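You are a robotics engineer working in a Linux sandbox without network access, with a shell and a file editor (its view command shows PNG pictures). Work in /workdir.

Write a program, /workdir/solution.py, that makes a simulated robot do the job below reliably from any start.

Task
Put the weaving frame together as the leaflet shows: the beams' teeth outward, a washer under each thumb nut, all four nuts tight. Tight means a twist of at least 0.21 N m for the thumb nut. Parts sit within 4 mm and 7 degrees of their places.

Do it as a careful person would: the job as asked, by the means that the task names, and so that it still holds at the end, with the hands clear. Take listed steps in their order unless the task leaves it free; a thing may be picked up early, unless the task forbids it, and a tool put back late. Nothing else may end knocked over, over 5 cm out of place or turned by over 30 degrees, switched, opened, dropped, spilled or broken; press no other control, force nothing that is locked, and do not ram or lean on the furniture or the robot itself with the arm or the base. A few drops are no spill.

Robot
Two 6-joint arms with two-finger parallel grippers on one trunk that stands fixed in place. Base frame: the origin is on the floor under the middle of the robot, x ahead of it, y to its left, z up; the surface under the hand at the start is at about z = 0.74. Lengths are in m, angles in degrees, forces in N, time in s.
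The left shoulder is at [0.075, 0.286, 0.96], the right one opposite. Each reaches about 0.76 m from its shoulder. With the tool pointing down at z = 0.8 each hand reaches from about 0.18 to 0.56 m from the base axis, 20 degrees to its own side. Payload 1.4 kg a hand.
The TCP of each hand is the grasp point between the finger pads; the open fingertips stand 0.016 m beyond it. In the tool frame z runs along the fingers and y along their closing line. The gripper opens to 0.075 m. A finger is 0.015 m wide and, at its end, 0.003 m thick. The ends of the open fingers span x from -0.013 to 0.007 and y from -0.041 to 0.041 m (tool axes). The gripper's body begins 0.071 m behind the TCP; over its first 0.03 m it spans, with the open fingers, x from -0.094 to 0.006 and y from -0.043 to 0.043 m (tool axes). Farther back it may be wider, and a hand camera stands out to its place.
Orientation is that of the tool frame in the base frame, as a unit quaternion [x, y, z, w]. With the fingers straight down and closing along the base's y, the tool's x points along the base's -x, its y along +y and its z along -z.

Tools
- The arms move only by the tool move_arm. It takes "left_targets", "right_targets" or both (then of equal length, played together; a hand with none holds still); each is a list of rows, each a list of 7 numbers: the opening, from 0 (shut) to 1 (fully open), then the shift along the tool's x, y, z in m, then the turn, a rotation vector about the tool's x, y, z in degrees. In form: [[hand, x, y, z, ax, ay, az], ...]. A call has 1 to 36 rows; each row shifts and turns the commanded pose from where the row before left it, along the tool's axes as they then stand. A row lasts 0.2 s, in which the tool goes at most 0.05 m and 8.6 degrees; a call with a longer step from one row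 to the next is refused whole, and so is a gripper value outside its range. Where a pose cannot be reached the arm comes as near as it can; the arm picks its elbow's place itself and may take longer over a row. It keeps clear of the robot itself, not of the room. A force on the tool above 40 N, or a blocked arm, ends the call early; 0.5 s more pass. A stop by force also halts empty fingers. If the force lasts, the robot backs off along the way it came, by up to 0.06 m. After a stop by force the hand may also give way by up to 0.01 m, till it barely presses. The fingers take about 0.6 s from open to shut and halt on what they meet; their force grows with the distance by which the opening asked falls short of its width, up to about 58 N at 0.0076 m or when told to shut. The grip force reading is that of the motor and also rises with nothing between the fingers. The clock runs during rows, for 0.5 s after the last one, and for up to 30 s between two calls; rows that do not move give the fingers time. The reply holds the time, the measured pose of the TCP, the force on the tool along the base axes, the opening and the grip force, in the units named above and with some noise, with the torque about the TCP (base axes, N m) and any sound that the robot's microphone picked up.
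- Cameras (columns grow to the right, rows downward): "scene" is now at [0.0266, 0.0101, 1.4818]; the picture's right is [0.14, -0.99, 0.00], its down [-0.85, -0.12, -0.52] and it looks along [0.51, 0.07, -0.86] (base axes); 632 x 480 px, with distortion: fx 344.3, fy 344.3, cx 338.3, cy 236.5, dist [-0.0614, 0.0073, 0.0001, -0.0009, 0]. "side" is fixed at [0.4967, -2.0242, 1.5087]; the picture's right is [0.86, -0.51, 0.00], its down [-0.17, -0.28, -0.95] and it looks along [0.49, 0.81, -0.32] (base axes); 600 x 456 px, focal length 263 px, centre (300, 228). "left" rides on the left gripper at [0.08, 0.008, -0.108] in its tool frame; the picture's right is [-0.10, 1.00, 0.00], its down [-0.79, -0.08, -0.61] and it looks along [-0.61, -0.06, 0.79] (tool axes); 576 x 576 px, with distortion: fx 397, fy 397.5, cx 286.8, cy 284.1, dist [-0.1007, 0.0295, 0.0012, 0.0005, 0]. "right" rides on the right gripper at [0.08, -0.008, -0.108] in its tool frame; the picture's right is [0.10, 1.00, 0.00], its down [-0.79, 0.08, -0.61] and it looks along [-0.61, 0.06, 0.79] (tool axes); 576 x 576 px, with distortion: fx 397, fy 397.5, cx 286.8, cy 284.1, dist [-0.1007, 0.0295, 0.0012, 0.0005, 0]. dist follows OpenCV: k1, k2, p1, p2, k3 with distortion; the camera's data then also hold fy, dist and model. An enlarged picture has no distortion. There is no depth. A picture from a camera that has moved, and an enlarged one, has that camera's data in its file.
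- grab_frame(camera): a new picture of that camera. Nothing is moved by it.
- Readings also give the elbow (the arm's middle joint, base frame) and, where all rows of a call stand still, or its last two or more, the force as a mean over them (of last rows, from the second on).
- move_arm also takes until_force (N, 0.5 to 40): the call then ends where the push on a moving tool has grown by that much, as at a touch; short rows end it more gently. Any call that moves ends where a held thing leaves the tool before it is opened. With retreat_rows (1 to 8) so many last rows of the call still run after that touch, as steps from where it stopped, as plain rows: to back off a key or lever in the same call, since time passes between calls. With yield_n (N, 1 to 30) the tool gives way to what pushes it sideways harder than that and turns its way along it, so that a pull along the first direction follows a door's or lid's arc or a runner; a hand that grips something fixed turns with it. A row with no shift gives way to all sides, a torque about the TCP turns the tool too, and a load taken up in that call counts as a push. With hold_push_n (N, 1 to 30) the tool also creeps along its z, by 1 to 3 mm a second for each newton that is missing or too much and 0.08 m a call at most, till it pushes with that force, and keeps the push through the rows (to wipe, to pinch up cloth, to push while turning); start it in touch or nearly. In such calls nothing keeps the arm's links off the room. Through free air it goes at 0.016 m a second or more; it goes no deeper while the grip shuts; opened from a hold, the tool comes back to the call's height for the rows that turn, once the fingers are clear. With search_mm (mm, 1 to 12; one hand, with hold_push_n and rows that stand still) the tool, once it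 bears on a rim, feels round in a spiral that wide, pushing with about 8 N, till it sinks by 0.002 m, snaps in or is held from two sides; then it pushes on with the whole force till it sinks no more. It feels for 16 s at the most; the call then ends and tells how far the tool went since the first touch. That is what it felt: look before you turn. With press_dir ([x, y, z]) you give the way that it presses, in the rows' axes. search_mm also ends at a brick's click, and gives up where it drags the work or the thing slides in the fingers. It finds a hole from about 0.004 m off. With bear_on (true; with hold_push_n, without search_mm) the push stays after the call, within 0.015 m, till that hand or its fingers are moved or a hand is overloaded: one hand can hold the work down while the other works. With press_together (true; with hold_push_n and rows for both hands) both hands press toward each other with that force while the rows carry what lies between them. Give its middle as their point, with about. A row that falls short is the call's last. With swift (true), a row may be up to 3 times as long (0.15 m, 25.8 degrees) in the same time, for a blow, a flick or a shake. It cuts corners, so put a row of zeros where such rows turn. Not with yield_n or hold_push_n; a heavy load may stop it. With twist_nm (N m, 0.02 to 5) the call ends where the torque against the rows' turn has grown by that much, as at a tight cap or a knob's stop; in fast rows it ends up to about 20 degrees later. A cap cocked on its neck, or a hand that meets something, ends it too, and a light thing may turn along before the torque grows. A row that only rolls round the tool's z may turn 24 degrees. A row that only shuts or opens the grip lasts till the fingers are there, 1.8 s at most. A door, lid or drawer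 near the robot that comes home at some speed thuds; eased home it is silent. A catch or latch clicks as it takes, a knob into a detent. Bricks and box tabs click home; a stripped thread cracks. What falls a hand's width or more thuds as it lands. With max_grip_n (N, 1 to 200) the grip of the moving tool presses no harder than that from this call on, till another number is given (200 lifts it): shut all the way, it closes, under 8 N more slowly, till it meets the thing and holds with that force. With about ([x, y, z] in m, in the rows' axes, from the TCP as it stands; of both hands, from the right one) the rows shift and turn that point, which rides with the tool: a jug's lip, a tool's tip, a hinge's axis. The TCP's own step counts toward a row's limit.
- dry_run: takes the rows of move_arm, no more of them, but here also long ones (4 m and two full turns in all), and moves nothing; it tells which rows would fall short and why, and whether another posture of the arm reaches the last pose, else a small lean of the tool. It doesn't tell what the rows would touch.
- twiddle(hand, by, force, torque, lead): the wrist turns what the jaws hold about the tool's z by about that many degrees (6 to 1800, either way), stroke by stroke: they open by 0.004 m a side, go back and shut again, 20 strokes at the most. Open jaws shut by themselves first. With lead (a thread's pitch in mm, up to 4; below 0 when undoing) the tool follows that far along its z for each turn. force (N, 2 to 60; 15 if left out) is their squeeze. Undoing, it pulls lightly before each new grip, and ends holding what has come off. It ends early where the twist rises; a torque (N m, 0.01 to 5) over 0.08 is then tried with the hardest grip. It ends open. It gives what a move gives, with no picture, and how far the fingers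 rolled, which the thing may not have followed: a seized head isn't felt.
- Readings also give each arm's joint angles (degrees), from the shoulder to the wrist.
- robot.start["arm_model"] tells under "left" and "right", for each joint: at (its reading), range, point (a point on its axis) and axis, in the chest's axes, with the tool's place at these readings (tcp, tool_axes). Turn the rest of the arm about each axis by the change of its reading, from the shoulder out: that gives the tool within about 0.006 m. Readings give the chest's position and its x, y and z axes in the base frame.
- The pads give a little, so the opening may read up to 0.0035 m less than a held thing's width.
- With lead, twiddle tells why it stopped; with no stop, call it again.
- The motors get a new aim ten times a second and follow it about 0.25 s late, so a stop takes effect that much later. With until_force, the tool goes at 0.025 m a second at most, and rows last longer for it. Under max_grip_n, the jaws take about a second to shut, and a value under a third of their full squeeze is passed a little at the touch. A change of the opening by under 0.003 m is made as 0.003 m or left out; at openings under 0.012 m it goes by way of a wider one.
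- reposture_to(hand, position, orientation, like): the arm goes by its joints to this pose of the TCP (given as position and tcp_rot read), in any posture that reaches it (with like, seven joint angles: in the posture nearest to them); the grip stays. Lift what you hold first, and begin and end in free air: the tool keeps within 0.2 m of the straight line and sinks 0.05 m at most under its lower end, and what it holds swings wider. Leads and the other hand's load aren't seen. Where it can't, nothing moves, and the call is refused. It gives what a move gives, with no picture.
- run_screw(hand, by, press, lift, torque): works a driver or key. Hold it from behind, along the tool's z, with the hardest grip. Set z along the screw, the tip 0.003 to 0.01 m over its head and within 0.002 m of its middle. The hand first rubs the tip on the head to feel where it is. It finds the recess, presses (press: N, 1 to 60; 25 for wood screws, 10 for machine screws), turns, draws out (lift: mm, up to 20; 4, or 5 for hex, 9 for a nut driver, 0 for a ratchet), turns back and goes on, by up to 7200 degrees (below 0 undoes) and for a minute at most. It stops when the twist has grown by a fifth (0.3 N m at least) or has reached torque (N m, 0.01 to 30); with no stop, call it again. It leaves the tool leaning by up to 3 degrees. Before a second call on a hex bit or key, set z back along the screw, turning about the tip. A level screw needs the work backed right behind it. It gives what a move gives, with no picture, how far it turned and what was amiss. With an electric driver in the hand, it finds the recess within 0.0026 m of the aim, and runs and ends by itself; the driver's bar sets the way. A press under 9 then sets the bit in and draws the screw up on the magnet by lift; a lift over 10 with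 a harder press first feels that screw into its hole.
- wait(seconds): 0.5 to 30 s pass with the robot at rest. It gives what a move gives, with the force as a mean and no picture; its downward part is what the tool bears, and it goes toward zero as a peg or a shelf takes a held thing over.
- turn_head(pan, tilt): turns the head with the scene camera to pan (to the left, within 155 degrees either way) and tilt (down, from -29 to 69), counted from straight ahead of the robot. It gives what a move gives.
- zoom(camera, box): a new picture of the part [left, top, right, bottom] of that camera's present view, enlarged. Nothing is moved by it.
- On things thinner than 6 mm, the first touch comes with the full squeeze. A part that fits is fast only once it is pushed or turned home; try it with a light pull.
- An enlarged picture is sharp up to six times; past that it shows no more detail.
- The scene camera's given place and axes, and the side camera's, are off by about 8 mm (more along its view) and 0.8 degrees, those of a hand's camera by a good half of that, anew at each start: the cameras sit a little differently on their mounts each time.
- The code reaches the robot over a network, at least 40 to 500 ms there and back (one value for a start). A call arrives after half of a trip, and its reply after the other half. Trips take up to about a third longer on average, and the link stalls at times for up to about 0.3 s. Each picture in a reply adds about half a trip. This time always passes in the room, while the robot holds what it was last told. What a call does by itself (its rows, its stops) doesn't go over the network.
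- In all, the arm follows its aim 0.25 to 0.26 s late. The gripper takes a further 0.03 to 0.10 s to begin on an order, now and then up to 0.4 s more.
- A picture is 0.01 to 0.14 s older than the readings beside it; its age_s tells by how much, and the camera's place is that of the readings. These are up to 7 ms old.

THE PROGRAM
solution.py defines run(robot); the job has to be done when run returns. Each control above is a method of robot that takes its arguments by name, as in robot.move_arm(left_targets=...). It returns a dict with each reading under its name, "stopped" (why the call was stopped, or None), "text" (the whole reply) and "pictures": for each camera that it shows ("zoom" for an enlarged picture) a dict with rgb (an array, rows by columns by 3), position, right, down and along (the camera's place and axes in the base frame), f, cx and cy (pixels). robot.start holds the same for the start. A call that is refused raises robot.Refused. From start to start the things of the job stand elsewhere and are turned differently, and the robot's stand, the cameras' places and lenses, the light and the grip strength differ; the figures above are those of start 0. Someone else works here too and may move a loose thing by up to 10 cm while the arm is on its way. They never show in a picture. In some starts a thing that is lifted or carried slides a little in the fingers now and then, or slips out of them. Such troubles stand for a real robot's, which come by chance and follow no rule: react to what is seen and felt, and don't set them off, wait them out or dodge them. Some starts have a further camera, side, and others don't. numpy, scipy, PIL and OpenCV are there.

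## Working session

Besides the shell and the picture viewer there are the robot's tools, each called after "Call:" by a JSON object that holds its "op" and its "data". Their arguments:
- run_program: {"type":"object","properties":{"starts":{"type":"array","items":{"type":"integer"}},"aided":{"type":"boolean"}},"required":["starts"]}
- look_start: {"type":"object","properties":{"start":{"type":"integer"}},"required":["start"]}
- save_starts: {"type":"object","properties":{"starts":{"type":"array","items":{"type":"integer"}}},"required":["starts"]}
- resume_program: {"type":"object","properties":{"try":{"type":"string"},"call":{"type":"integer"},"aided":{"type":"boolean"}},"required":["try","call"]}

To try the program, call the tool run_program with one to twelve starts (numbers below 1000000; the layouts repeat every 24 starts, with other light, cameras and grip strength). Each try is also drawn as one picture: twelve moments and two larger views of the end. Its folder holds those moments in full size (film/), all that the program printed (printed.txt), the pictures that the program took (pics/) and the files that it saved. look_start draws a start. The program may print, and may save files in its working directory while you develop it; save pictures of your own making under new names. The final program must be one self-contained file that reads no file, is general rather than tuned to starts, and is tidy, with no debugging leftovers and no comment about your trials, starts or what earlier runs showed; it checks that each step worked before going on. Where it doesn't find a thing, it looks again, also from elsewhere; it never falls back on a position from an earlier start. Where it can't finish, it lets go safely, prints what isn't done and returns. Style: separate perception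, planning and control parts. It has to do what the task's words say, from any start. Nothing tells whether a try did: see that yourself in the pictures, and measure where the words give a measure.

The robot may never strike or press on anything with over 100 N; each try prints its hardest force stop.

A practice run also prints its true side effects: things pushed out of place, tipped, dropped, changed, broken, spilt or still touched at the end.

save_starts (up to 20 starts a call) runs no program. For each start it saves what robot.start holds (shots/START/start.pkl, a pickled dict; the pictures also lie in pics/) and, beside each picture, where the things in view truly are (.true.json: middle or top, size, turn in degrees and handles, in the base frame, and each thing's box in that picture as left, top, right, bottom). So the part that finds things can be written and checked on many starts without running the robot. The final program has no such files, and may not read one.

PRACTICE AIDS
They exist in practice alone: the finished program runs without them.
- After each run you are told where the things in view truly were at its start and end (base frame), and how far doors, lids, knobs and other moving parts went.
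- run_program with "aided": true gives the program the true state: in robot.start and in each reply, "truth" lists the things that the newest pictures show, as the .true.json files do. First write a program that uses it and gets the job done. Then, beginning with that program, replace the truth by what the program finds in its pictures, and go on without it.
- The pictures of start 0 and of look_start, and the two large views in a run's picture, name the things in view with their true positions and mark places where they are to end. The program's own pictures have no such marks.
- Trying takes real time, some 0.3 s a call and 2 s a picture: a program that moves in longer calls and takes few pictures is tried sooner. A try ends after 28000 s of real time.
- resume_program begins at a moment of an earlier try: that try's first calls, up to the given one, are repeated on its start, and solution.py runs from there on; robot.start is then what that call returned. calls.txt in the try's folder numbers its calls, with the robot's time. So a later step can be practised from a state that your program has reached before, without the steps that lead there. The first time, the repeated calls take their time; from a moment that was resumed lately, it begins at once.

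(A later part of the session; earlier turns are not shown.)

```bash
cd /workdir; cat src/32_finding.py src/34_tracking.py
```

```text
# ======================================================================================
# Perception: finding the board and the parts
# ======================================================================================
SURE, LIKELY = 0.85, 0.6   # marks of a fit


def level_grid(T, half_x, half_y, cell):
    """Points of the plane z = 0 of a frame, as an array (x, y, 3)."""
    x, y = np.meshgrid(np.arange(-half_x, half_x + 1e-9, cell), np.arange(-half_y, half_y + 1e-9, cell), indexing="ij")
    return apply(T, np.stack([x, y, 0 * x], -1))


def find_board(picture):
    """The board's rough pose: the rectangle of its size that is lighter than its surroundings all round."""
    cell, band = 0.005, 3
    half = np.round(BOARD_HALF / cell).astype(int)
    best = (12.0, None)
    for yaw in range(-30, 31, 2):
        origin = frame((0.5, 0, BOARD_TOP)) @ turn(EZ, yaw)
        points = level_grid(origin, 0.45, 0.85, cell)
        red = picture.shows(picture.read_pose, points)[..., 0]
        rises = []
        for axis, size in ((0, (2 * half[1], band)), (1, (band, 2 * half[0]))):
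            strip = cv2.blur(red, size)
            rises += [np.roll(strip, side * (half[axis] - 2), axis) - np.roll(strip, side * (half[axis] + 2), axis)
                      for side in (-1, 1)]
        score = (np.min(rises, 0) + np.mean(rises, 0))[half[0]:-half[0], half[1]:-half[1]] / 2
        if score.max() > best[0]:
            x, y = np.unravel_index(score.argmax(), score.shape) + half
            best = (score.max(), frame(points[x, y], origin[:3, :3]))
    return best[1]


def set_white(picture, camera, board, scenery=()):
    """Takes the board's colour in this picture as its white, if enough of the board shows."""
    points = level_grid(board, 0.15, 0.41, 0.008).reshape(-1, 3)
    colours = picture.shows(camera, points[None])[0]
    lit = np.flatnonzero((colours[:, 0] > 90) & (colours[:, 2] < colours[:, 1]))
    lit = lit[~hidden(apply(inverse(camera), points[lit]), scenery)]
    plain = lit[colours[lit].max(1) < 250]
    if len(plain) > 30:
        tint = np.median(colours[plain] / colours[plain, 1:2], 0)
        picture.white = tint * np.median(colours[lit, 2]) / tint[2]


def mark_of(part, kind, picture):
    """How well a fitted part agrees with the picture in edges and colour: about 1 if it is really there."""
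    if part.count < 10 or not len(part.rim):
        return 0.0
    colour = picture.likeness(picture.colours(part.rim[None]), kind.colours).mean()
    return float(part.support * (0.6 + 0.8 * colour) / kind.contrast)


def attitudes(kind, any_tilt):
    """Rotations to try for a part: the ways it can lie, at all headings, or else all tilts."""
    period = 360 if kind.axis is None and len(kind.spins) == 1 else 180
    if not any_tilt:
        step = min(15.0, math.degrees(5 * MM / kind.shape.radius))
        if kind.axis is not None and kind.axis @ EZ:
            return [turn(EZ, yaw)[:3, :3] for yaw in (0, 15)]
        return [(turn(EZ, yaw) @ rest)[:3, :3] for rest in kind.rests
                for yaw in np.arange(0, period if rest[2, 2] ** 2 > 0.5 else 360, step)]
    small = kind.shape.radius < 0.05
    tilts = np.arange(18, 180 if kind.axis is None else 91, 18) if small else (9, 18, 28)
    rolls = np.arange(0, period, 18 if small else 4) if kind.axis is None or not small else [0]
    return [(turn((math.cos(a), math.sin(a), 0), tilt) @ turn(EZ, roll))[:3, :3] for tilt in tilts for roll in rolls
            for a in np.linspace(0, 2 * math.pi, 4 + int(16 * math.sin(math.radians(tilt))), endpoint=False)]


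class Finder:
    """Finds parts in one picture whose camera pose is known."""

    def __init__(self, picture, camera, board, screens=()):
        self.picture, self.camera, self.board, self.screens = picture, camera, board, list(screens)
        self.back = inverse(camera)
        ahead = picture.meets(camera, np.array([picture.width, picture.height]) / 2, BOARD_TOP)[0]
        scale = picture.focal[0] / apply(self.back, ahead)[2]
        self.relief = Relief(picture, max(1, int(round(1.3 * MM * scale))))
        self.cell = self.relief.step / scale
        self.scenery, self.terrain = [], None

    def find(self, kind, wanted, known, guesses):
        """Up to `wanted` more parts of a kind; guesses are poses to try first, as (pose, lies flat)."""
        known, found = list(known), []
        self.take_in(known)
        likeness = self.picture.likeness(self.relief.small, kind.colours)

        def accept(candidates, least):
            for mark, body in sorted(candidates, key=lambda item: -item[0]):
                if mark > least and len(found) < wanted and not any(overlap(body, other) for other in known + found):
                    found.append(body)
            self.take_in(known + found)

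        doubtful = [self.judge(kind, pose, level, 1.5) for pose, level in guesses]
        accept(doubtful, SURE)
        for any_tilt in (False, True):
            tried = []
            while len(found) < wanted and len(tried) < wanted + (1 if any_tilt else 4):
                fresh = [seed for seed in self.seeds(kind, found + known)
                         if all(np.linalg.norm(seed - old) > 8 * self.relief.step for old in tried)]
                if not fresh:
                    break
                tried.append(fresh[0])
                doubtful += self.search(kind, fresh[0], likeness, any_tilt)
                accept(doubtful, SURE)
        accept(doubtful, LIKELY)
        return found

    def take_in(self, bodies):
        self.scenery = self.screens + [(b.kind.shape, self.back @ b.pose, -0.1 * MM) for b in [self.board] + bodies]
        self.terrain = Terrain().with_bodies([self.board] + bodies).grown(-Terrain.CELL)

    def seeds(self, kind, bodies):
        """Pixels where the kind's colour gathers on or near the board, away from the known bodies."""
        likeness = self.picture.likeness(self.relief.small, kind.colours[:1])
        free = np.ones(likeness.shape, np.uint8)
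        for body in bodies:
            for solid in body.kind.shape.solids:
                outline = self.picture.project(apply(self.back @ body.pose, solid.corners)) / self.relief.step
                cv2.fillConvexPoly(free, cv2.convexHull(outline.astype(np.int32)), 0)
        radius = kind.shape.radius / self.cell
        mass = cv2.GaussianBlur(likeness * cv2.erode(free, np.ones((3, 3))), (0, 0), radius * 0.45)
        peaks = np.argwhere((mass == cv2.dilate(mass, np.ones((int(radius) | 1,) * 2))) & (mass > 0.06))
        if not len(peaks):
            return []
        pixels = (peaks[:, ::-1] + 0.5) * self.relief.step
        spots = apply(inverse(self.board.pose), self.picture.meets(self.camera, pixels, BOARD_TOP + 0.01))
        off = np.linalg.norm(np.maximum(np.abs(spots[:, :2]) - BOARD_HALF, 0), axis=1)
        rank = mass[tuple(peaks.T)] / (1 + (off / 0.04) ** 2)
        return [pixels[i] for i in np.argsort(-rank) if off[i] < 0.16]

    def search(self, kind, seed, likeness, any_tilt):
        """The best few fits of a part near a pixel, as (mark, body)."""
        span = kind.shape.radius * 0.6 / self.cell + 3
        shifts = shifts_within(span, 1 if span < 14 else 2)
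        middle = self.picture.meets(self.camera, seed, BOARD_TOP + 0.012)[0]
        rough = []
        for R in attitudes(kind, any_tilt):
            pose = frame(middle - R @ kind.shape.centre, R)
            trace = Trace(self.picture, kind.shape, self.back @ pose, [], (3 + span / 12) * self.relief.step)
            if trace.outline.sum() > 5:
                inner, outer = (self.relief.sums(likeness[None], np.zeros(len(rim), int), rim, np.ones(len(rim)), shifts)
                                for rim in (trace.beside(k * self.relief.step) for k in (-2, 3)))
                scores = self.relief.match([trace], shifts) + 0.25 * (inner - 0.5 * outer)
                moved = self.picture.meets(self.camera, seed + shifts[scores.argmax()] * self.relief.step, middle[2])
                rough.append((scores.max(), shifted(pose, moved[0] - middle)))
        rough.sort(key=lambda item: -item[0])
        fitted = [self.refine(kind, pose, spread_of(4, 9), []) for _, pose in rough[:12 if any_tilt else 5]]
        fitted.sort(key=lambda item: -item[0])
        return [result for _, unknown in fitted[:2] for result in self.settle(kind, unknown.pose)]

    def refine(self, kind, pose, spread, scenery):
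        part = Unknown(pose, spread, [(kind.shape, np.eye(4))])
        Fit(self.picture, Unknown(self.camera), np.eye(4), [part], scenery, 3).run(rounds(6) * 2)
        whole = Trace(self.picture, kind.shape, self.back @ part.pose, [], 3).weight.sum()
        return mark_of(part, kind, self.picture) * min(1.0, 0.6 + 0.6 * part.count / max(whole, 1)), part

    def judge(self, kind, pose, level, leeway_mm):
        spread = lying_spread(leeway_mm, 3) if level else spread_of(leeway_mm, 4)
        mark, part = self.refine(kind, pose, spread, self.scenery)
        body = Body(kind, part.pose, level)
        if not level:
            sight = unit(body.middle - self.camera[:3, 3]) * 6 * MM
            body.spread[:3, :3] += np.outer(sight, sight)
        return mark, body

    def settle(self, kind, pose):
        """A part's fits when it is slid along the line of sight until it rests on something."""
        axis = EZ if kind.axis is None else kind.axis
        ups = np.array([(rest @ spin)[2, :3] for rest in kind.rests for spin in kind.spins])
        up = ups[(ups @ pose[2, :3]).argmax()]
        if kind.axis is not None and not axis @ EZ:
            up = unit(pose[2, :3] - axis * (pose[2, :3] @ axis))
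        middle = apply(pose, kind.shape.centre)
        lean = angle_between(pose[:3, :3] @ up, EZ)
        tries = [(pose, False)] if lean > 2.5 else []
        if lean < 10:
            tries.append((turned_about(pose, middle, aligning(pose[:3, :3] @ up, EZ)), True))
        results = []
        for pose, level in tries:
            under = Terrain.underside(kind.shape, pose)
            under = under[np.argsort(under[:, 2])][::max(1, len(under) // 600)]
            slides = unit(middle - self.camera[:3, 3]) * np.arange(-70, 40, 0.5)[:, None] * MM
            gaps = self.terrain.clearance(under + slides[:, None])
            for i in np.flatnonzero((gaps[:-1] > 0) & (gaps[1:] <= 0) & (gaps[:-1] < 2 * MM))[-2:]:
                mark, body = self.judge(kind, shifted(pose, slides[i] - EZ * gaps[i]), level, 1)
                results.append((mark + 0.06 * level, body))
        return results


def overlap(one, other):
    """Whether two bodies would be inside each other."""
    if np.linalg.norm(one.middle - other.middle) > one.kind.shape.radius + other.kind.shape.radius:
        return False
    if one.kind is other.kind:
        return np.linalg.norm(one.middle - other.middle) < 0.015
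    return other.kind.shape.distance(apply(inverse(other.pose), one.middle[None]))[0] < -5 * MM
# ======================================================================================
# Perception: keeping the scene and the hands up to date
# ======================================================================================
class Setback(Exception):
    """A step has not worked out; the scene has to be looked over again."""


def obstacles(picture, camera, scene):
    """A height map of what stands beside and behind the board: wherever the bench's own colour is hidden."""
    terrain = Terrain()
    cells = np.stack(np.mgrid[0:Terrain.SIZE[0]:2, 0:Terrain.SIZE[1]:2], -1) * Terrain.CELL + Terrain.CORNER
    points = np.insert(cells, 2, BENCH_TOP, axis=2)
    local = apply(inverse(scene.board.pose), points)
    beyond = (np.abs(local[..., :2]) - BOARD_HALF).max(-1)
    logs = np.log(picture.shows(camera, points) + 3)
    tint = logs[..., [0, 2]] - logs[..., 1:2]
    bench = np.median(tint[(beyond > 0.01) & (beyond < 0.03)], 0)
    hidden_bench = (np.linalg.norm(tint - bench, axis=2) > 0.17) & (beyond > 0.012) & (local[..., 0] > -0.12)
    for part in scene.parts:
        outline = picture.meets(camera, picture.project(apply(inverse(camera) @ part.pose, part.kind.shape.corners)), BENCH_TOP)
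        hull = cv2.convexHull(((outline[:, 1::-1] - Terrain.CORNER[::-1]) / Terrain.CELL / 2).astype(np.int32))
        hidden_bench &= cv2.fillConvexPoly(np.ones(beyond.shape, np.uint8), hull, 0) > 0
    taken = cv2.morphologyEx(hidden_bench.astype(np.uint8), cv2.MORPH_OPEN, np.ones((7, 7))) > 0
    behind = (local[..., 0] > BOARD_HALF[0]) & (np.abs(local[..., 1]) < BOARD_HALF[1]) | (local[..., 0] > 0.3)
    heights = BENCH_TOP + taken * np.where(behind, 0.36, 0.09)
    heights[(cells[..., 0] < 0.12) & (np.abs(cells[..., 1]) < 0.17)] = 1.3   # the robot's own trunk
    terrain.heights[:] = np.kron(heights, np.ones((2, 2)))
    return terrain


def finger_mount(pictures, mount):
    """The hand camera's pose in the tool frame, corrected by where the open fingertips show in its pictures."""
    lens = pictures[0]
    grey = np.sort([picture.smooth.max(2) for picture in pictures], axis=0)[-2]
    tips = np.array([[5.5, -38.8, 16], [5.5, 38.8, 16]]) * MM
    roots = np.array([[0, -42, -40], [0, 42, -40]]) * MM
    back, rays = inverse(mount), []
    for tip, root in zip(tips, roots):
        expected, neck, inside = lens.project(apply(back, [tip, tip * [1, 1.05, 0], root]))
        ahead = unit(expected - neck)
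        across = np.array([ahead[1], -ahead[0]])
        along, aside = np.arange(-70, 50, 0.2), np.arange(-50, 50, 0.2)
        grid = expected + along[:, None, None] * ahead + aside[:, None] * across
        patch = cv2.remap(grey, grid.astype(np.float32), None, cv2.INTER_LINEAR)
        level = (np.percentile(patch, 5) + np.percentile(patch, 80)) / 2
        labels = cv2.connectedComponents((patch < level).astype(np.uint8))[1]
        finger = labels == np.bincount(labels[0], labels[0] > 0).argmax()
        end = np.flatnonzero(finger.any(1)).max()
        section = aside[finger[max(end - 14, 0)]]
        if end > len(along) - 5 or not 5 < np.ptp(section) < 14:
            return None
        rays.append(unit(lens.rays(expected + along[end] * ahead + section.mean() * across)[0]) @ mount[:3, :3].T)
    planes = [np.eye(3) - np.outer(ray, ray) for ray in rays]
    position = np.linalg.solve(sum(planes), sum(plane @ tip for plane, tip in zip(planes, tips)))
    return frame(position, mount[:3, :3]) if np.linalg.norm(position - mount[:3, 3]) < 0.025 else None


class Eyes:
    """Takes pictures and brings the scene and the arms' calibration up to date with them."""
    TILE = np.array([158, 120])

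    def __init__(self, robot, scene, arms):
        self.robot, self.scene, self.arms = robot, scene, arms

    def picture(self, camera, box=None):
        if box is None:
            return self.robot.grab_frame(camera=camera)["pictures"][camera]
        return self.robot.zoom(camera=camera, box=[int(edge) for edge in box])["pictures"]["zoom"]

    def find_board(self):
        """Turns the head to the board and fixes the board's pose, which all else is measured against."""
        for pan, tilt in ((8, 57), (35, 55), (-25, 55), (8, 40)):
            self.robot.turn_head(pan=pan, tilt=tilt)
            picture = Picture(self.picture("scene"))
            rough = find_board(picture)
            for pose in () if rough is None else (rough, rough @ turn(EZ, 180)):
                board = Unknown(pose, lying_spread(20, 2), [(BOARD.shape, np.eye(4))])
                viewer = Unknown(picture.read_pose, spread_of(9, 0.8))
                Fit(picture, viewer, np.eye(4), [board], spacing=3).run(rounds(12))
                if board.support > 0.42:
                    self.scene.board = Body(BOARD, board.pose)
                    self.robot.turn_head(pan=heading(board.pose[:3, 3] - viewer.pose[:3, 3]), tilt=57)
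                    return
        raise Setback("the board is not in sight")

    def survey(self):
        """Finds the base and all loose parts with the scene camera."""
        scene = self.scene
        whole = Picture(self.picture("scene"))
        board = Unknown(scene.board.pose, None, [(BOARD.shape, np.eye(4))])
        viewer = Unknown(whole.read_pose, spread_of(12, 1))
        Fit(whole, viewer, np.eye(4), [board], spacing=3).run(rounds(20))
        region = level_grid(scene.board.pose @ at(10), 0.23, 0.55, 0.01).reshape(-1, 3)
        pixels = whole.project(apply(inverse(viewer.pose), region))
        low, high = np.maximum(pixels.min(0), 0), np.minimum(pixels.max(0), [whole.width, whole.height])
        counts = np.ceil((high - low - 8) / (self.TILE - 8)).astype(int)
        corners = itertools.product(*(np.linspace(a, b, n) for a, b, n in zip(low, high - self.TILE, counts)))
        close = mosaic([self.picture("scene", np.r_[corner, corner + self.TILE]) for corner in corners])
        Fit(close, viewer, np.eye(4), [board]).run(rounds(12))
        if board.support < 0.35:
            raise Setback("the board does not show where it was")
        set_white(close, viewer.pose, scene.board.pose)
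        finder = Finder(close, viewer.pose, scene.board)
        self.find_base(finder)
        earlier = scene.loose()
        scene.parts = [part for part in scene.parts if part not in earlier]
        self.find_parts(finder, earlier)
        scene.surroundings = obstacles(whole, viewer.pose, scene)

    def find_base(self, finder):
        scene = self.scene
        guess = scene.board.pose @ BASE.holders[0] if scene.base is None else scene.base.pose
        found = finder.find(BASE, 1, [], [(guess, True)])
        if not found:
            raise Setback("the base is not in sight")
        scene.base = scene.base or found[0]
        scene.base.local, scene.base.spread = found[0].local, found[0].spread

    def find_parts(self, finder, earlier=(), kinds=(BEAM, COMB, BAR, BLOCK, NUT, WASHER)):
        """Adds to the scene the missing parts that a finder can see."""
        scene = self.scene
        for kind in kinds:
            wanted = len(kind.places) - sum(part.kind is kind for part in scene.parts)
            guesses = [(part.pose, part.level) for part in earlier if part.kind is kind]
            guesses += [(scene.board.pose @ holder, True) for holder in kind.holders]
            guesses += [(scene.place_pose(kind, place), True) for place in scene.vacant(kind)]
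            if wanted:
                scene.parts += finder.find(kind, wanted, [scene.base] + scene.loose() + scene.seated(), guesses)

    def screens(self, arm, camera):
        """What hides the bench from a hand's camera: the hands, and what this one holds."""
        screens = [(arm.shape, inverse(arm.mount), 2.5 * MM)]
        screens += [(other.shape, inverse(camera) @ other.pose, 6 * MM) for other in self.arms if other is not arm]
        if arm.load is not None:
            screens.append((arm.load.kind.shape, inverse(arm.mount) @ arm.load.local, 1.5 * MM))
        return screens

    def look(self, arm, focus=None, pressing=False):
        """Takes a picture with a hand's camera and goes over it."""
        return self.go_over(arm, Picture(self.picture(arm.side)), focus, pressing)

    def go_over(self, arm, picture, focus=None, pressing=False):
        """Updates the hand, its load and the things in its picture; returns the focus's mark.

        A hand that presses on something bends, so the arm's calibration does not learn from it.
        """
        scene = self.scene
        tool, spread = arm.calibration.estimate()
        spread = spread + spread_of(2, 0.5) * pressing
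        bodies = [scene.board, scene.base] + scene.loose() + [p for p in scene.seated() if p is focus]
        bodies = [b for b in bodies if b in (scene.board, scene.base)
                  or picture.may_show(b.kind.shape, inverse(tool @ arm.mount) @ b.pose)]

        def prepared(start):
            things = [Unknown(b.pose, self.leeway(b, b is focus), [(b.kind.shape, np.eye(4))]) for b in bodies]
            things[1].pieces += [(p.kind.shape, p.local) for p in scene.seated() if p is not focus]
            viewer = Unknown(tool, spread)
            viewer.pose = start
            return Fit(picture, viewer, arm.mount, things, self.screens(arm, start @ arm.mount))

        doubt = 3 * picture.focal[0] / 0.17 * math.sqrt(np.trace(spread[:3, :3]) / 3 + (0.8 * MM) ** 2)
        fit = prepared(tool).run(rounds(doubt + picture.focal[0] / 60))
        if doubt > 25 or fit.viewer.support < 0.33:
            starts = prepared(tool).sweep(min(max(2 * doubt, 40), 130))[:3]
            fit = max([fit] + [prepared(start).run(rounds(14)) for start in starts], key=lambda f: f.viewer.support)
        if fit.viewer.support < 0.25 and fit.viewer.count > 40:
            raise Setback(f"the {arm.side} hand's picture does not match the scene")
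        if not pressing:
            arm.calibration.learn(fit.viewer.pose, fit.viewer.spread)
        arm.bend = step_between(arm.calibration.estimate()[0], fit.viewer.pose)
        camera = fit.viewer.pose @ arm.mount
        picture.white = arm.lens.white
        covers = [(b.kind.shape, inverse(camera) @ b.pose, 2 * MM) for b in bodies + scene.seated()]
        set_white(picture, camera, scene.board.pose, fit.screens + covers[1:])
        arm.lens.white, arm.view = picture.white, picture
        marks = {}
        for body, thing in zip(bodies[1:], fit.things[1:]):
            marks[body] = thing.presence
            if thing.presence > LIKELY:
                body.put(thing.pose, body.carrier)
                body.spread = thing.spread
        if arm.load is not None:
            marks[arm.load] = self.fit_load(arm, picture, camera)
        return marks.get(focus, 0.0)

    @staticmethod
    def leeway(body, in_focus):
        """The covariance that a body's pose starts a fit with."""
        if body.kind is BOARD:
            return None
        shift = 3 if body.kind is BAR else 1 if in_focus else 0.2
        turning = math.degrees(shift * MM / body.kind.shape.radius)
        return body.spread + (lying_spread if body.level else spread_of)(shift, turning)

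    def fit_load(self, arm, picture, camera):
        """Updates how the load sits in the fingers, where it may have slid; returns its mark."""
        load, scene = arm.load, self.scene
        screens = [(arm.shape, inverse(arm.mount), 0.8 * MM)]
        screens += [(b.kind.shape, inverse(camera) @ b.pose, -0.2 * MM) for b in [scene.board, scene.base] + scene.seated()]
        shape, back = load.kind.shape, inverse(arm.mount)

        def fitted(start, spread):
            part = Unknown(load.local, spread, [(shape, np.eye(4))])
            part.pose = start
            Fit(picture, Unknown(np.eye(4)), arm.mount, [part], screens, 3).run(rounds(7))
            return part

        pivot = EZ * 0.012
        falling, swinging = np.r_[arm.pose[2, :3] * [1, 0, 1], 0, 0, 0], np.r_[np.cross(EY, load.local[:3, 3] - pivot), EY]
        sliding = np.array([falling * 4 * MM, np.r_[EZ, 0, 0, 0] * 1.5 * MM, swinging * 0.2])
        sliding = sliding.T @ sliding
        part = fitted(load.local, load.spread + sliding * 0.003 + spread_of(0.05, 0.2))
        relief, rough = Relief(picture, 2), []
        shifts = np.array(list(itertools.product((-1, 0, 1), range(-16, 17))), np.int32)
        for tilt in np.arange(-6, 7) * 2.2 * MM / shape.radius:
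            pose = turned_about(load.local, pivot, EY * tilt)
            trace = Trace(picture, shape, back @ pose, screens + [(shape, back @ pose, -0.1 * MM)], 4)
            if len(trace):
                scores = relief.match([trace], shifts)
                slide = shifts[scores.argmax(), 1] * relief.step / picture.focal[1] * apply(back, pivot)[2]
                rough.append((scores.max(), shifted(pose, arm.mount[:3, 1] * [slide, 0, slide])))
        for _, pose in sorted(rough, key=lambda item: -item[0])[:3]:
            slid = fitted(pose, load.spread + sliding + spread_of(0.4, 1))
            if slid.presence > part.presence + 0.1:
                part = slid
        if part.presence > LIKELY:
            load.local, load.spread = part.pose, part.spread
        return part.presence

    def find_again(self, arm, part):
        """Searches a hand's last picture for a loose part that is not as it was thought to be."""
        scene, camera = self.scene, arm.pose @ arm.mount
        finder = Finder(arm.view, camera, scene.board, self.screens(arm, camera))
        others = [scene.base] + [p for p in scene.loose() + scene.seated() if p is not part]
        found = finder.find(part.kind, 1, others, [(part.pose, part.level)])
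        if not found:
            raise Setback(f"a {part.kind.name} is not where it was")
        part.local, part.level, part.spread = found[0].local, found[0].level, found[0].spread
```

```bash
cd /workdir; cat src/40_kinematics.py src/50_planning.py
```

```text
# ======================================================================================
# The arms' kinematics
# ======================================================================================
class Linkage:
    """Closed-form kinematics of one arm: a swivel, three pitch joints, a wrist yaw and a roll."""

    def __init__(self, model, chest):
        point = np.array(model["point"], float) + chest
        self.swivel = np.r_[point[0, :2], point[1, 2]]
        self.offset = np.linalg.norm(point[1] - self.swivel)
        upper, fore = point[3] - point[1], point[4] - point[3]
        self.upper, self.fore = np.linalg.norm(upper), np.linalg.norm(fore)
        self.straight = model["at"][3] - angle_between(upper, fore)
        axes = np.array(model["tool_axes"], float).T
        wrist = point[6] + axes[:, 2] * (axes[:, 2] @ (point[5] - point[6]))
        self.link = np.linalg.norm(wrist - point[4])
        self.wrist = axes.T @ (wrist - chest - model["tcp"])
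        self.limits = np.array(model["range"], float)[[0, 1, 3, 4, 5, 6]]
        self.limits[0], self.limits[4] = (-140, 140), self.limits[4] - 90

    def solve(self, poses):
        """For tool poses (n, 4, 4): joint angles in degrees, and each joint's point and axis."""
        R = poses[:, :3, :3]
        wrist = poses[:, :3, 3] + R @ self.wrist
        out = wrist - self.swivel
        azimuth = np.arctan2(out[:, 1], out[:, 0])
        radial = np.c_[np.cos(azimuth), np.sin(azimuth), 0 * azimuth]
        across = np.cross(EZ, radial)
        z = R[:, :, 2]
        pitch = np.arctan2((z * radial).sum(1), -z[:, 2])
        yaw = np.arcsin(np.clip((z * across).sum(1), -1, 1))
        forward = np.hypot(out[:, 0], out[:, 1]) - self.offset - self.link * np.sin(pitch)
        rise = out[:, 2] + self.link * np.cos(pitch)
        cosine = (forward ** 2 + rise ** 2 - self.upper ** 2 - self.fore ** 2) / (2 * self.upper * self.fore)
        bend = np.arccos(np.clip(cosine, -1, 1))
        lean = np.arctan2(forward, rise) - np.arctan2(self.fore * np.sin(bend), self.upper + self.fore * np.cos(bend))
        yaw_axis = radial * np.cos(pitch)[:, None] + EZ * np.sin(pitch)[:, None]
        roll = np.arctan2((R[:, :, 1] * yaw_axis).sum(1), -(R[:, :, 0] * yaw_axis).sum(1))
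        angles = np.degrees(np.c_[azimuth, lean, bend, math.pi - pitch - lean - bend, yaw, roll])
        angles[:, 2:4] += self.straight, -self.straight
        shoulder = self.swivel + radial * self.offset
        elbow = shoulder + self.upper * (radial * np.sin(lean)[:, None] + EZ * np.cos(lean)[:, None])
        knuckle = shoulder + radial * forward[:, None] + EZ * rise[:, None]
        points = np.stack([self.swivel + 0 * shoulder, shoulder, elbow, knuckle, wrist, wrist], 1)
        axes = np.stack([EZ + 0 * across, across, across, across, yaw_axis, z], 1)
        return angles, points, axes

    def angles(self, pose):
        return self.solve(pose[None])[0][0]

    def pose(self, angles):
        """The tool pose at six joint angles."""
        azimuth, lean, bend, wrist, yaw, roll = np.radians(angles + np.array([0, 0, -1, 1, 0, 0]) * self.straight)
        radial = np.array([math.cos(azimuth), math.sin(azimuth), 0])
        across = np.cross(EZ, radial)
        upper, fore, link = (radial * math.sin(a) + EZ * math.cos(a) for a in np.cumsum([lean, bend, wrist]))
        centre = self.swivel + radial * self.offset + upper * self.upper + fore * self.fore + link * self.link
        z = link * math.cos(yaw) + across * math.sin(yaw)
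        x = np.cross(across, link)
        R = np.c_[x, np.cross(z, x), z] @ rot(EZ * roll)
        return frame(centre - R @ self.wrist, R)

    def margin(self, poses):
        """How many degrees the joints keep from their limits, and the elbow from being nearly straight."""
        angles = self.solve(np.asarray(poses).reshape(-1, 4, 4))[0]
        free = np.minimum(angles - self.limits[:, 0], self.limits[:, 1] - angles).min(1)
        return np.minimum(free, (angles[:, 2] - self.straight - 16) / 2)


class Calibration:
    """Learns from the hand camera's fixes how the true tool pose differs from the one that is read.

    The unknowns, in a Kalman filter: joint offsets, sag under gravity, play in the gears, the shoulder's
    and the tool's mounting, and a small local remainder that fades as the hand moves on.
    """
    PLAY = 0.12   # degrees
    MASS_CENTRE = np.array([-0.04, 0, -0.11])
    LOCAL = np.r_[[1.0 * MM] * 3, np.radians([0.2] * 3)]
    JITTER = np.r_[[0.15 * MM] * 3, np.radians([0.04] * 3)]

    def __init__(self, linkage):
        self.linkage = linkage
        self.values = np.r_[np.zeros(6), np.radians([0, 1.2, 2.5, 7, 10, 1.5, self.PLAY]), np.zeros(23)]
        self.spread = np.diag(np.r_[np.radians([2.5] * 6), np.radians([0, 1, 2, 5, 7, 2]),
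                                    np.radians([0.04] + [0.06] * 5), [8 * MM] * 3, np.radians([0.5, 0.5, 1]),
                                    [1.5 * MM] * 3, np.radians([0.5] * 3), self.LOCAL] ** 2)
        self.reading, self.slack = None, np.zeros(6)

    def slack_after(self, slack, start, end):
        """Where the gears stand within their play (-1 to 1) after a move between two readings."""
        return np.clip(slack + (self.linkage.angles(end) - self.linkage.angles(start)) / self.PLAY, -1, 1)

    def basis(self, reading, slack):
        """How each unknown shifts and turns the tool."""
        _, points, axes = (a[0] for a in self.linkage.solve(reading[None]))
        tcp, R = reading[:3, 3], reading[:3, :3]
        joints = np.c_[np.cross(axes, tcp - points), axes].T
        load = (np.cross(apply(reading, self.MASS_CENTRE) - points, -EZ) * axes).sum(1)
        shoulder = np.eye(6)
        shoulder[:3, 3:] = -skew(tcp - points[0])
        return np.c_[joints, joints * load, joints * -slack, shoulder, np.kron(np.eye(2), R), np.eye(6)]

    def follow(self, reading):
        """Takes note of a new reading."""
        if self.reading is not None:
            distance, angle = gap(self.reading, reading)
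            if distance < 0.25 * MM and angle < 0.06:
                return
            self.slack = self.slack_after(self.slack, self.reading, reading)
            kept = np.r_[np.ones(30), np.full(6, math.exp(-distance / 0.25 - angle / 50))]
            self.values *= kept
            self.spread *= np.outer(kept, kept)
            self.spread[30:, 30:] += np.diag((1 - kept[30:] ** 2) * self.LOCAL ** 2 + self.JITTER ** 2)
        self.reading = reading

    def estimate(self):
        """The true tool pose now, and its covariance."""
        F = self.basis(self.reading, self.slack)
        return nudged(self.reading, F @ self.values), F @ self.spread @ F.T

    def learn(self, pose, spread):
        """Takes in the tool pose and covariance that a picture has made of the estimate."""
        F = self.basis(self.reading, self.slack)
        before = F @ self.spread @ F.T
        gain = self.spread @ F.T @ np.linalg.inv(before)
        self.values += gain @ (step_between(self.reading, pose) - F @ self.values)
        self.spread -= gain @ (before - spread) @ gain.T

    def readings_for(self, poses):
        """What has to be read, one after the other, for the tool to be at these true poses."""
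        readings, last, slack = [], self.reading, self.slack
        for pose in poses:
            reading = pose
            for _ in range(6):
                now = self.slack_after(slack, last, reading)
                error = self.basis(reading, now) @ self.values
                reading = nudged(pose, -error)
            readings.append(reading)
            last, slack = reading, now
        return readings
# ======================================================================================
# Planning: grasps, stopovers for regrasping, and paths
# ======================================================================================
SPARE = 5 * MM   # between each open finger and a part


@functools.lru_cache(maxsize=None)
def hand_points(opening_mm):
    """Points all over the hand, in the tool frame: those of the fingers' ends, and the rest."""
    def cover(solid, spacing):
        axes = [np.linspace(a, b, int((b - a) / spacing) + 2) for a, b in zip(solid.corners.min(0), solid.corners.max(0))]
        grid = np.stack(np.meshgrid(*axes), -1).reshape(-1, 3)
        return grid[np.abs(solid.distance(grid) + spacing / 2) <= spacing / 2 + 1e-6]

    solids = gripper_shape(opening_mm).solids
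    ends = [(a + (b - a) * share) for solid in solids[:2] for tip, neck in [solid.corners.reshape(2, 4, 3)]
            for side in (0, 1) for across in np.linspace(0, 1, 5) for share in (0, 0.08, 0.17, 0.28, 0.42, 0.6, 0.8)
            for a, b in [[face[side] + (face[side + 2] - face[side]) * across for face in (tip, neck)]]]
    camera = [(82 + x, y, -113 + z) for x in (-15, 0, 15) for y in (-22, 0, 22) for z in (-15, 0, 15)]
    camera += [(x, 0, -108) for x in range(10, 70, 10)]
    rest = [cover(solid, 0.009) for solid in solids[2:4]] + [cover(solid, 0.018) for solid in solids[4:]]
    return np.array(ends), np.concatenate(rest + [s.corners for s in solids[2:]] + [np.array(camera) * MM])


def placed(poses, points):
    """Points (m, 3) of a frame, for each of its poses (n, 4, 4)."""
    return points @ poses[:, :3, :3].transpose(0, 2, 1) + poses[:, None, :3, 3]


def way_out(tool):
    """The direction in which a hand leaves a grasp: upward, between its fingers."""
    return unit(EZ - tool[:3, 1] * tool[2, 1])


class Move:
    """One carry: an arm takes a part with a grasp, to one of its places or else to a stopover."""

    def __init__(self, cost, arm, part, grasp, spin, place=None, stopover=None):
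        self.cost, self.arm, self.part, self.place, self.stopover = cost, arm, part, place, stopover
        self.grasp, self.width = part.kind.spins[spin] @ part.kind.grasps[grasp], part.kind.widths[grasp]


class Planner:
    """Plans for one part, among everything else on the bench."""
    REGRASP = 6.0   # the cost of a stopover

    def __init__(self, scene, arms, part, ignoring=()):
        self.scene, self.arms, self.part, self.kind = scene, arms, part, part.kind
        self.terrain = scene.terrain([part, *ignoring])
        self.tight, self.roomy, self.wide = (self.terrain.grown(m * MM) for m in (1.5, 4.5, 7.5))

    def costs(self, arm, tools, widths):
        """What each tool pose costs an arm: infinite if it is out of reach or the hand would hit something."""
        lean = np.degrees(np.arccos(np.clip(-tools[:, 2, 2], -1, 1)))
        slant = np.degrees(np.arcsin(np.minimum(np.abs(tools[:, 2, 1]), 1)))
        costs = np.where((lean < 57) & (slant < 36), (lean / 28) ** 2 + (slant / 16) ** 2, np.inf)
        live = np.flatnonzero(np.isfinite(costs))
        above = tools[live]
        above[:, 2, 3] += 0.06
        margin = np.minimum(arm.linkage.margin(tools[live]), arm.linkage.margin(above) + 2)
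        costs[live] += np.where(margin > 5, np.maximum(16 - margin, 0) / 5, np.inf)
        for width in np.unique(widths):
            live = np.flatnonzero(np.isfinite(costs) & (widths == width))
            ends, rest = hand_points(round((width + 2 * SPARE) / MM))
            ends = placed(tools[live], np.r_[ends, hand_points(round(width / MM))[0]])
            fits = self.tight.clearance(ends) > 0.3 * MM
            costs[live] += np.where(fits, 1.5 * (self.roomy.clearance(ends) < 0.3 * MM), np.inf)
            live = live[fits]
            room = self.wide.clearance(placed(tools[live], rest))
            sight = placed(tools[live], np.linspace((0.015, 0, -0.008), arm.mount[:3, 3], 24))
            costs[live] += np.where(room > 3 * MM, np.maximum(1 - room / 0.012, 0), np.inf)
            costs[live] += 2.0 * (self.terrain.clearance(sight) < 0)
        return costs

    def options(self, poses):
        """For the part at each pose: the cost of each grasp for each arm (pose, arm, grasp), and its best spin."""
        kind = self.kind
        tools = np.array(poses)[:, None, None] @ kind.spins[:, None] @ kind.grasps
        widths = np.broadcast_to(kind.widths, tools.shape[:3]).ravel()
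        costs = np.stack([self.costs(arm, tools.reshape(-1, 4, 4), widths).reshape(tools.shape[:3])
                          for arm in self.arms], 1)
        return costs.min(2), costs.argmin(2)

    def covered(self):
        """Whether something lies over the part."""
        inner = self.terrain.grown(-Terrain.CELL)
        return any((inner.heights[tuple(cells.T)] > top + 2 * MM).sum() > 3
                   for cells, _, top in Terrain.columns(self.kind.shape, self.part.pose)
                   if len(cells) and top.max() > self.part.middle[2])

    def stopovers(self, near, count=9):
        """Poses in which the part can lie free on the board, near a point, and a cost for each."""
        flat = (np.abs(self.terrain.heights - BOARD_TOP) < 0.3 * MM).astype(np.uint8)
        free = cv2.distanceTransform((self.terrain.heights < BOARD_TOP + MM).astype(np.uint8), cv2.DIST_L2, 3) * Terrain.CELL
        inland = cv2.distanceTransform(flat, cv2.DIST_L2, 3) * Terrain.CELL
        cells = np.argwhere((inland > 0.02) & (free > 0.026))[::23]
        spots = cells * Terrain.CELL + Terrain.CORNER
        penalty = 2 * np.maximum(1 - np.minimum(free, inland + 0.015)[tuple(cells.T)] / 0.05, 0)
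        penalty += 3 * np.linalg.norm(spots - near, axis=1)
        chosen = []
        for i in np.argsort(penalty):
            if len(chosen) < count and all(np.linalg.norm(spots[i] - spots[j]) > 0.05 for j in chosen):
                chosen.append(i)
        poses, costs = [], []
        for rest in self.kind.rests[:3]:
            period = 180 if len(self.kind.spins) > 1 and (rest[2, 2] > 0.5) else 360
            for yaw in [0] if self.kind in (WASHER, NUT) else range(0, period, 30):
                pose = self.scene.board.pose @ turn(EZ, yaw) @ rest
                pose = shifted(pose, np.r_[(0.4, 0) - apply(pose, self.kind.shape.centre)[:2], 0])
                under = Terrain.underside(self.kind.shape, pose)[::3]
                for i in chosen:
                    shift = np.r_[spots[i] - (0.4, 0), 0]
                    on_board = self.terrain.height(under + shift) > BOARD_TOP - MM
                    if self.wide.height(under + shift).max() < BOARD_TOP + MM and on_board.mean() > 0.9:
                        poses.append(shifted(pose, shift))
                        costs.append(penalty[i] + 1.0 * (rest is not self.kind.rests[0]))
        return poses, np.array(costs)

    def place_free(self, place):
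        """Whether no loose part lies in the way of a place."""
        goal = self.scene.place_pose(self.kind, place)
        others = Terrain().with_bodies([p for p in self.scene.loose() if p is not self.part])
        return others.clearance(Terrain.underside(self.kind.shape, goal)) > 0

    def to_place(self, places):
        """The first move of the cheapest way to one of these places, or None."""
        places = [place for place in places if self.place_free(place)]
        if not places or self.covered():
            return None
        (start,), (spins,) = self.options([self.part.pose])
        goals = self.options([self.scene.place_pose(self.kind, place) for place in places])[0]

        def move(totals, **where):
            index, arm, grasp = np.unravel_index(totals.argmin(), totals.shape)
            where = {name: choices[index] for name, choices in where.items()}
            return Move(totals.min(), self.arms[arm], self.part, grasp, spins[arm, grasp], **where)

        best = move(start + goals, place=places)
        if best.cost > self.REGRASP + 1 and np.isfinite(start).any():
            poses, extra = self.stopovers((self.scene.base.middle[0] - 0.08, 0.0))
            if poses:
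                stops = self.options(poses)[0].astype(np.float32)
                onward = (stops + goals.min(0)).min((1, 2)) + extra + self.REGRASP
                second = (stops + onward[:, None, None]).min(0)
                onward = np.minimum(onward, (stops + second).min((1, 2)) + extra + self.REGRASP)
                best = min(best, move(start + stops + onward[:, None, None], stopover=poses), key=lambda m: m.cost)
        return best if np.isfinite(best.cost) else None

    def aside(self):
        """The cheapest move that takes the part out of the way, or None."""
        if self.covered():
            return None
        poses, extra = self.stopovers(self.part.middle[:2] - (0.1, 0), 14)
        away = [i for i, pose in enumerate(poses) if np.linalg.norm(pose[:2, 3] - self.part.middle[:2]) > 0.05]
        if not away:
            return None
        (start,), (spins,) = self.options([self.part.pose])
        totals = start + self.options([poses[i] for i in away])[0] + extra[away, None, None]
        index, arm, grasp = np.unravel_index(totals.argmin(), totals.shape)
        move = Move(totals.min(), self.arms[arm], self.part, grasp, spins[arm, grasp], stopover=poses[away[index]])
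        return move if np.isfinite(move.cost) else None

    def setting_down(self, arm, goals, width):
        """For the part as it sits in a hand: the cheapest of the poses that look like one of the goals, or None."""
        poses = (np.array(goals)[:, None] @ self.kind.spins).reshape(-1, 4, 4)
        tools = poses @ inverse(arm.load.local)
        tools[:, 2, 3] += 1.5 * MM
        costs = self.costs(arm, tools, np.full(len(tools), width))
        return poses[costs.argmin()] if np.isfinite(costs.min()) else None


def next_move(scene, arms, kind):
    """The next carry toward filling a kind's places, if need be one that clears the way; None if there is none."""
    places, parts = scene.vacant(kind), scene.loose(kind)
    moves = [move for part in parts for move in [Planner(scene, arms, part).to_place(places)] if move]
    if moves:
        return min(moves, key=lambda move: move.cost)
    spots = [part.middle for part in parts] + [scene.place_pose(kind, place)[:3, 3] for place in places]
    distances = {other: min(other.kind.shape.distance(apply(inverse(other.pose), spots))[i] for i in range(len(spots))
                            if i >= len(parts) or parts[i] is not other) for other in scene.loose()}
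    for other in sorted(distances, key=distances.get):
        move = Planner(scene, arms, other).aside() if distances[other] < 0.07 else None
        if move:
            return move
    return None


def path(arm, goal, terrain):
    """True tool poses that lead an arm to a goal, as low as the terrain allows; None if there is no way."""
    linkage, start = arm.linkage, arm.pose
    points = np.concatenate(hand_points(round(arm.grip / MM)))
    if arm.load is not None:
        points = np.r_[points, apply(inverse(start), Terrain.underside(arm.load.kind.shape, arm.load.pose)[::7])]
    terrain = terrain.grown(0.012)
    first, last = linkage.angles(start), linkage.angles(goal)
    drawn_in = [np.r_[angles[0], 10, 100, 68, 0, angles[5]] for angles in (first, (first + last) / 2, last)]
    for vias in ([], drawn_in[1:2], drawn_in[::2]):
        poses = [start]
        for a, b in itertools.pairwise([first, *vias, last]):
            steps = int(np.abs(b - a).max() / 3.5) + 1
            poses += [linkage.pose(a + (b - a) * (i + 1) / steps) for i in range(steps)]
        poses = np.array(poses)
        lift = np.maximum(0.012 - terrain.clearance(placed(poses, points)), 0)
        reach = np.arange(len(poses))
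        poses[:, 2, 3] += np.array([lift[np.abs(reach - i) <= 3].max() for i in reach])
        if lift.max() < 0.13 and linkage.margin(poses).min() > min(0, linkage.margin(start)[0] - 1):
            return [poses[0], *poses, poses[-1], goal]
    return None
```

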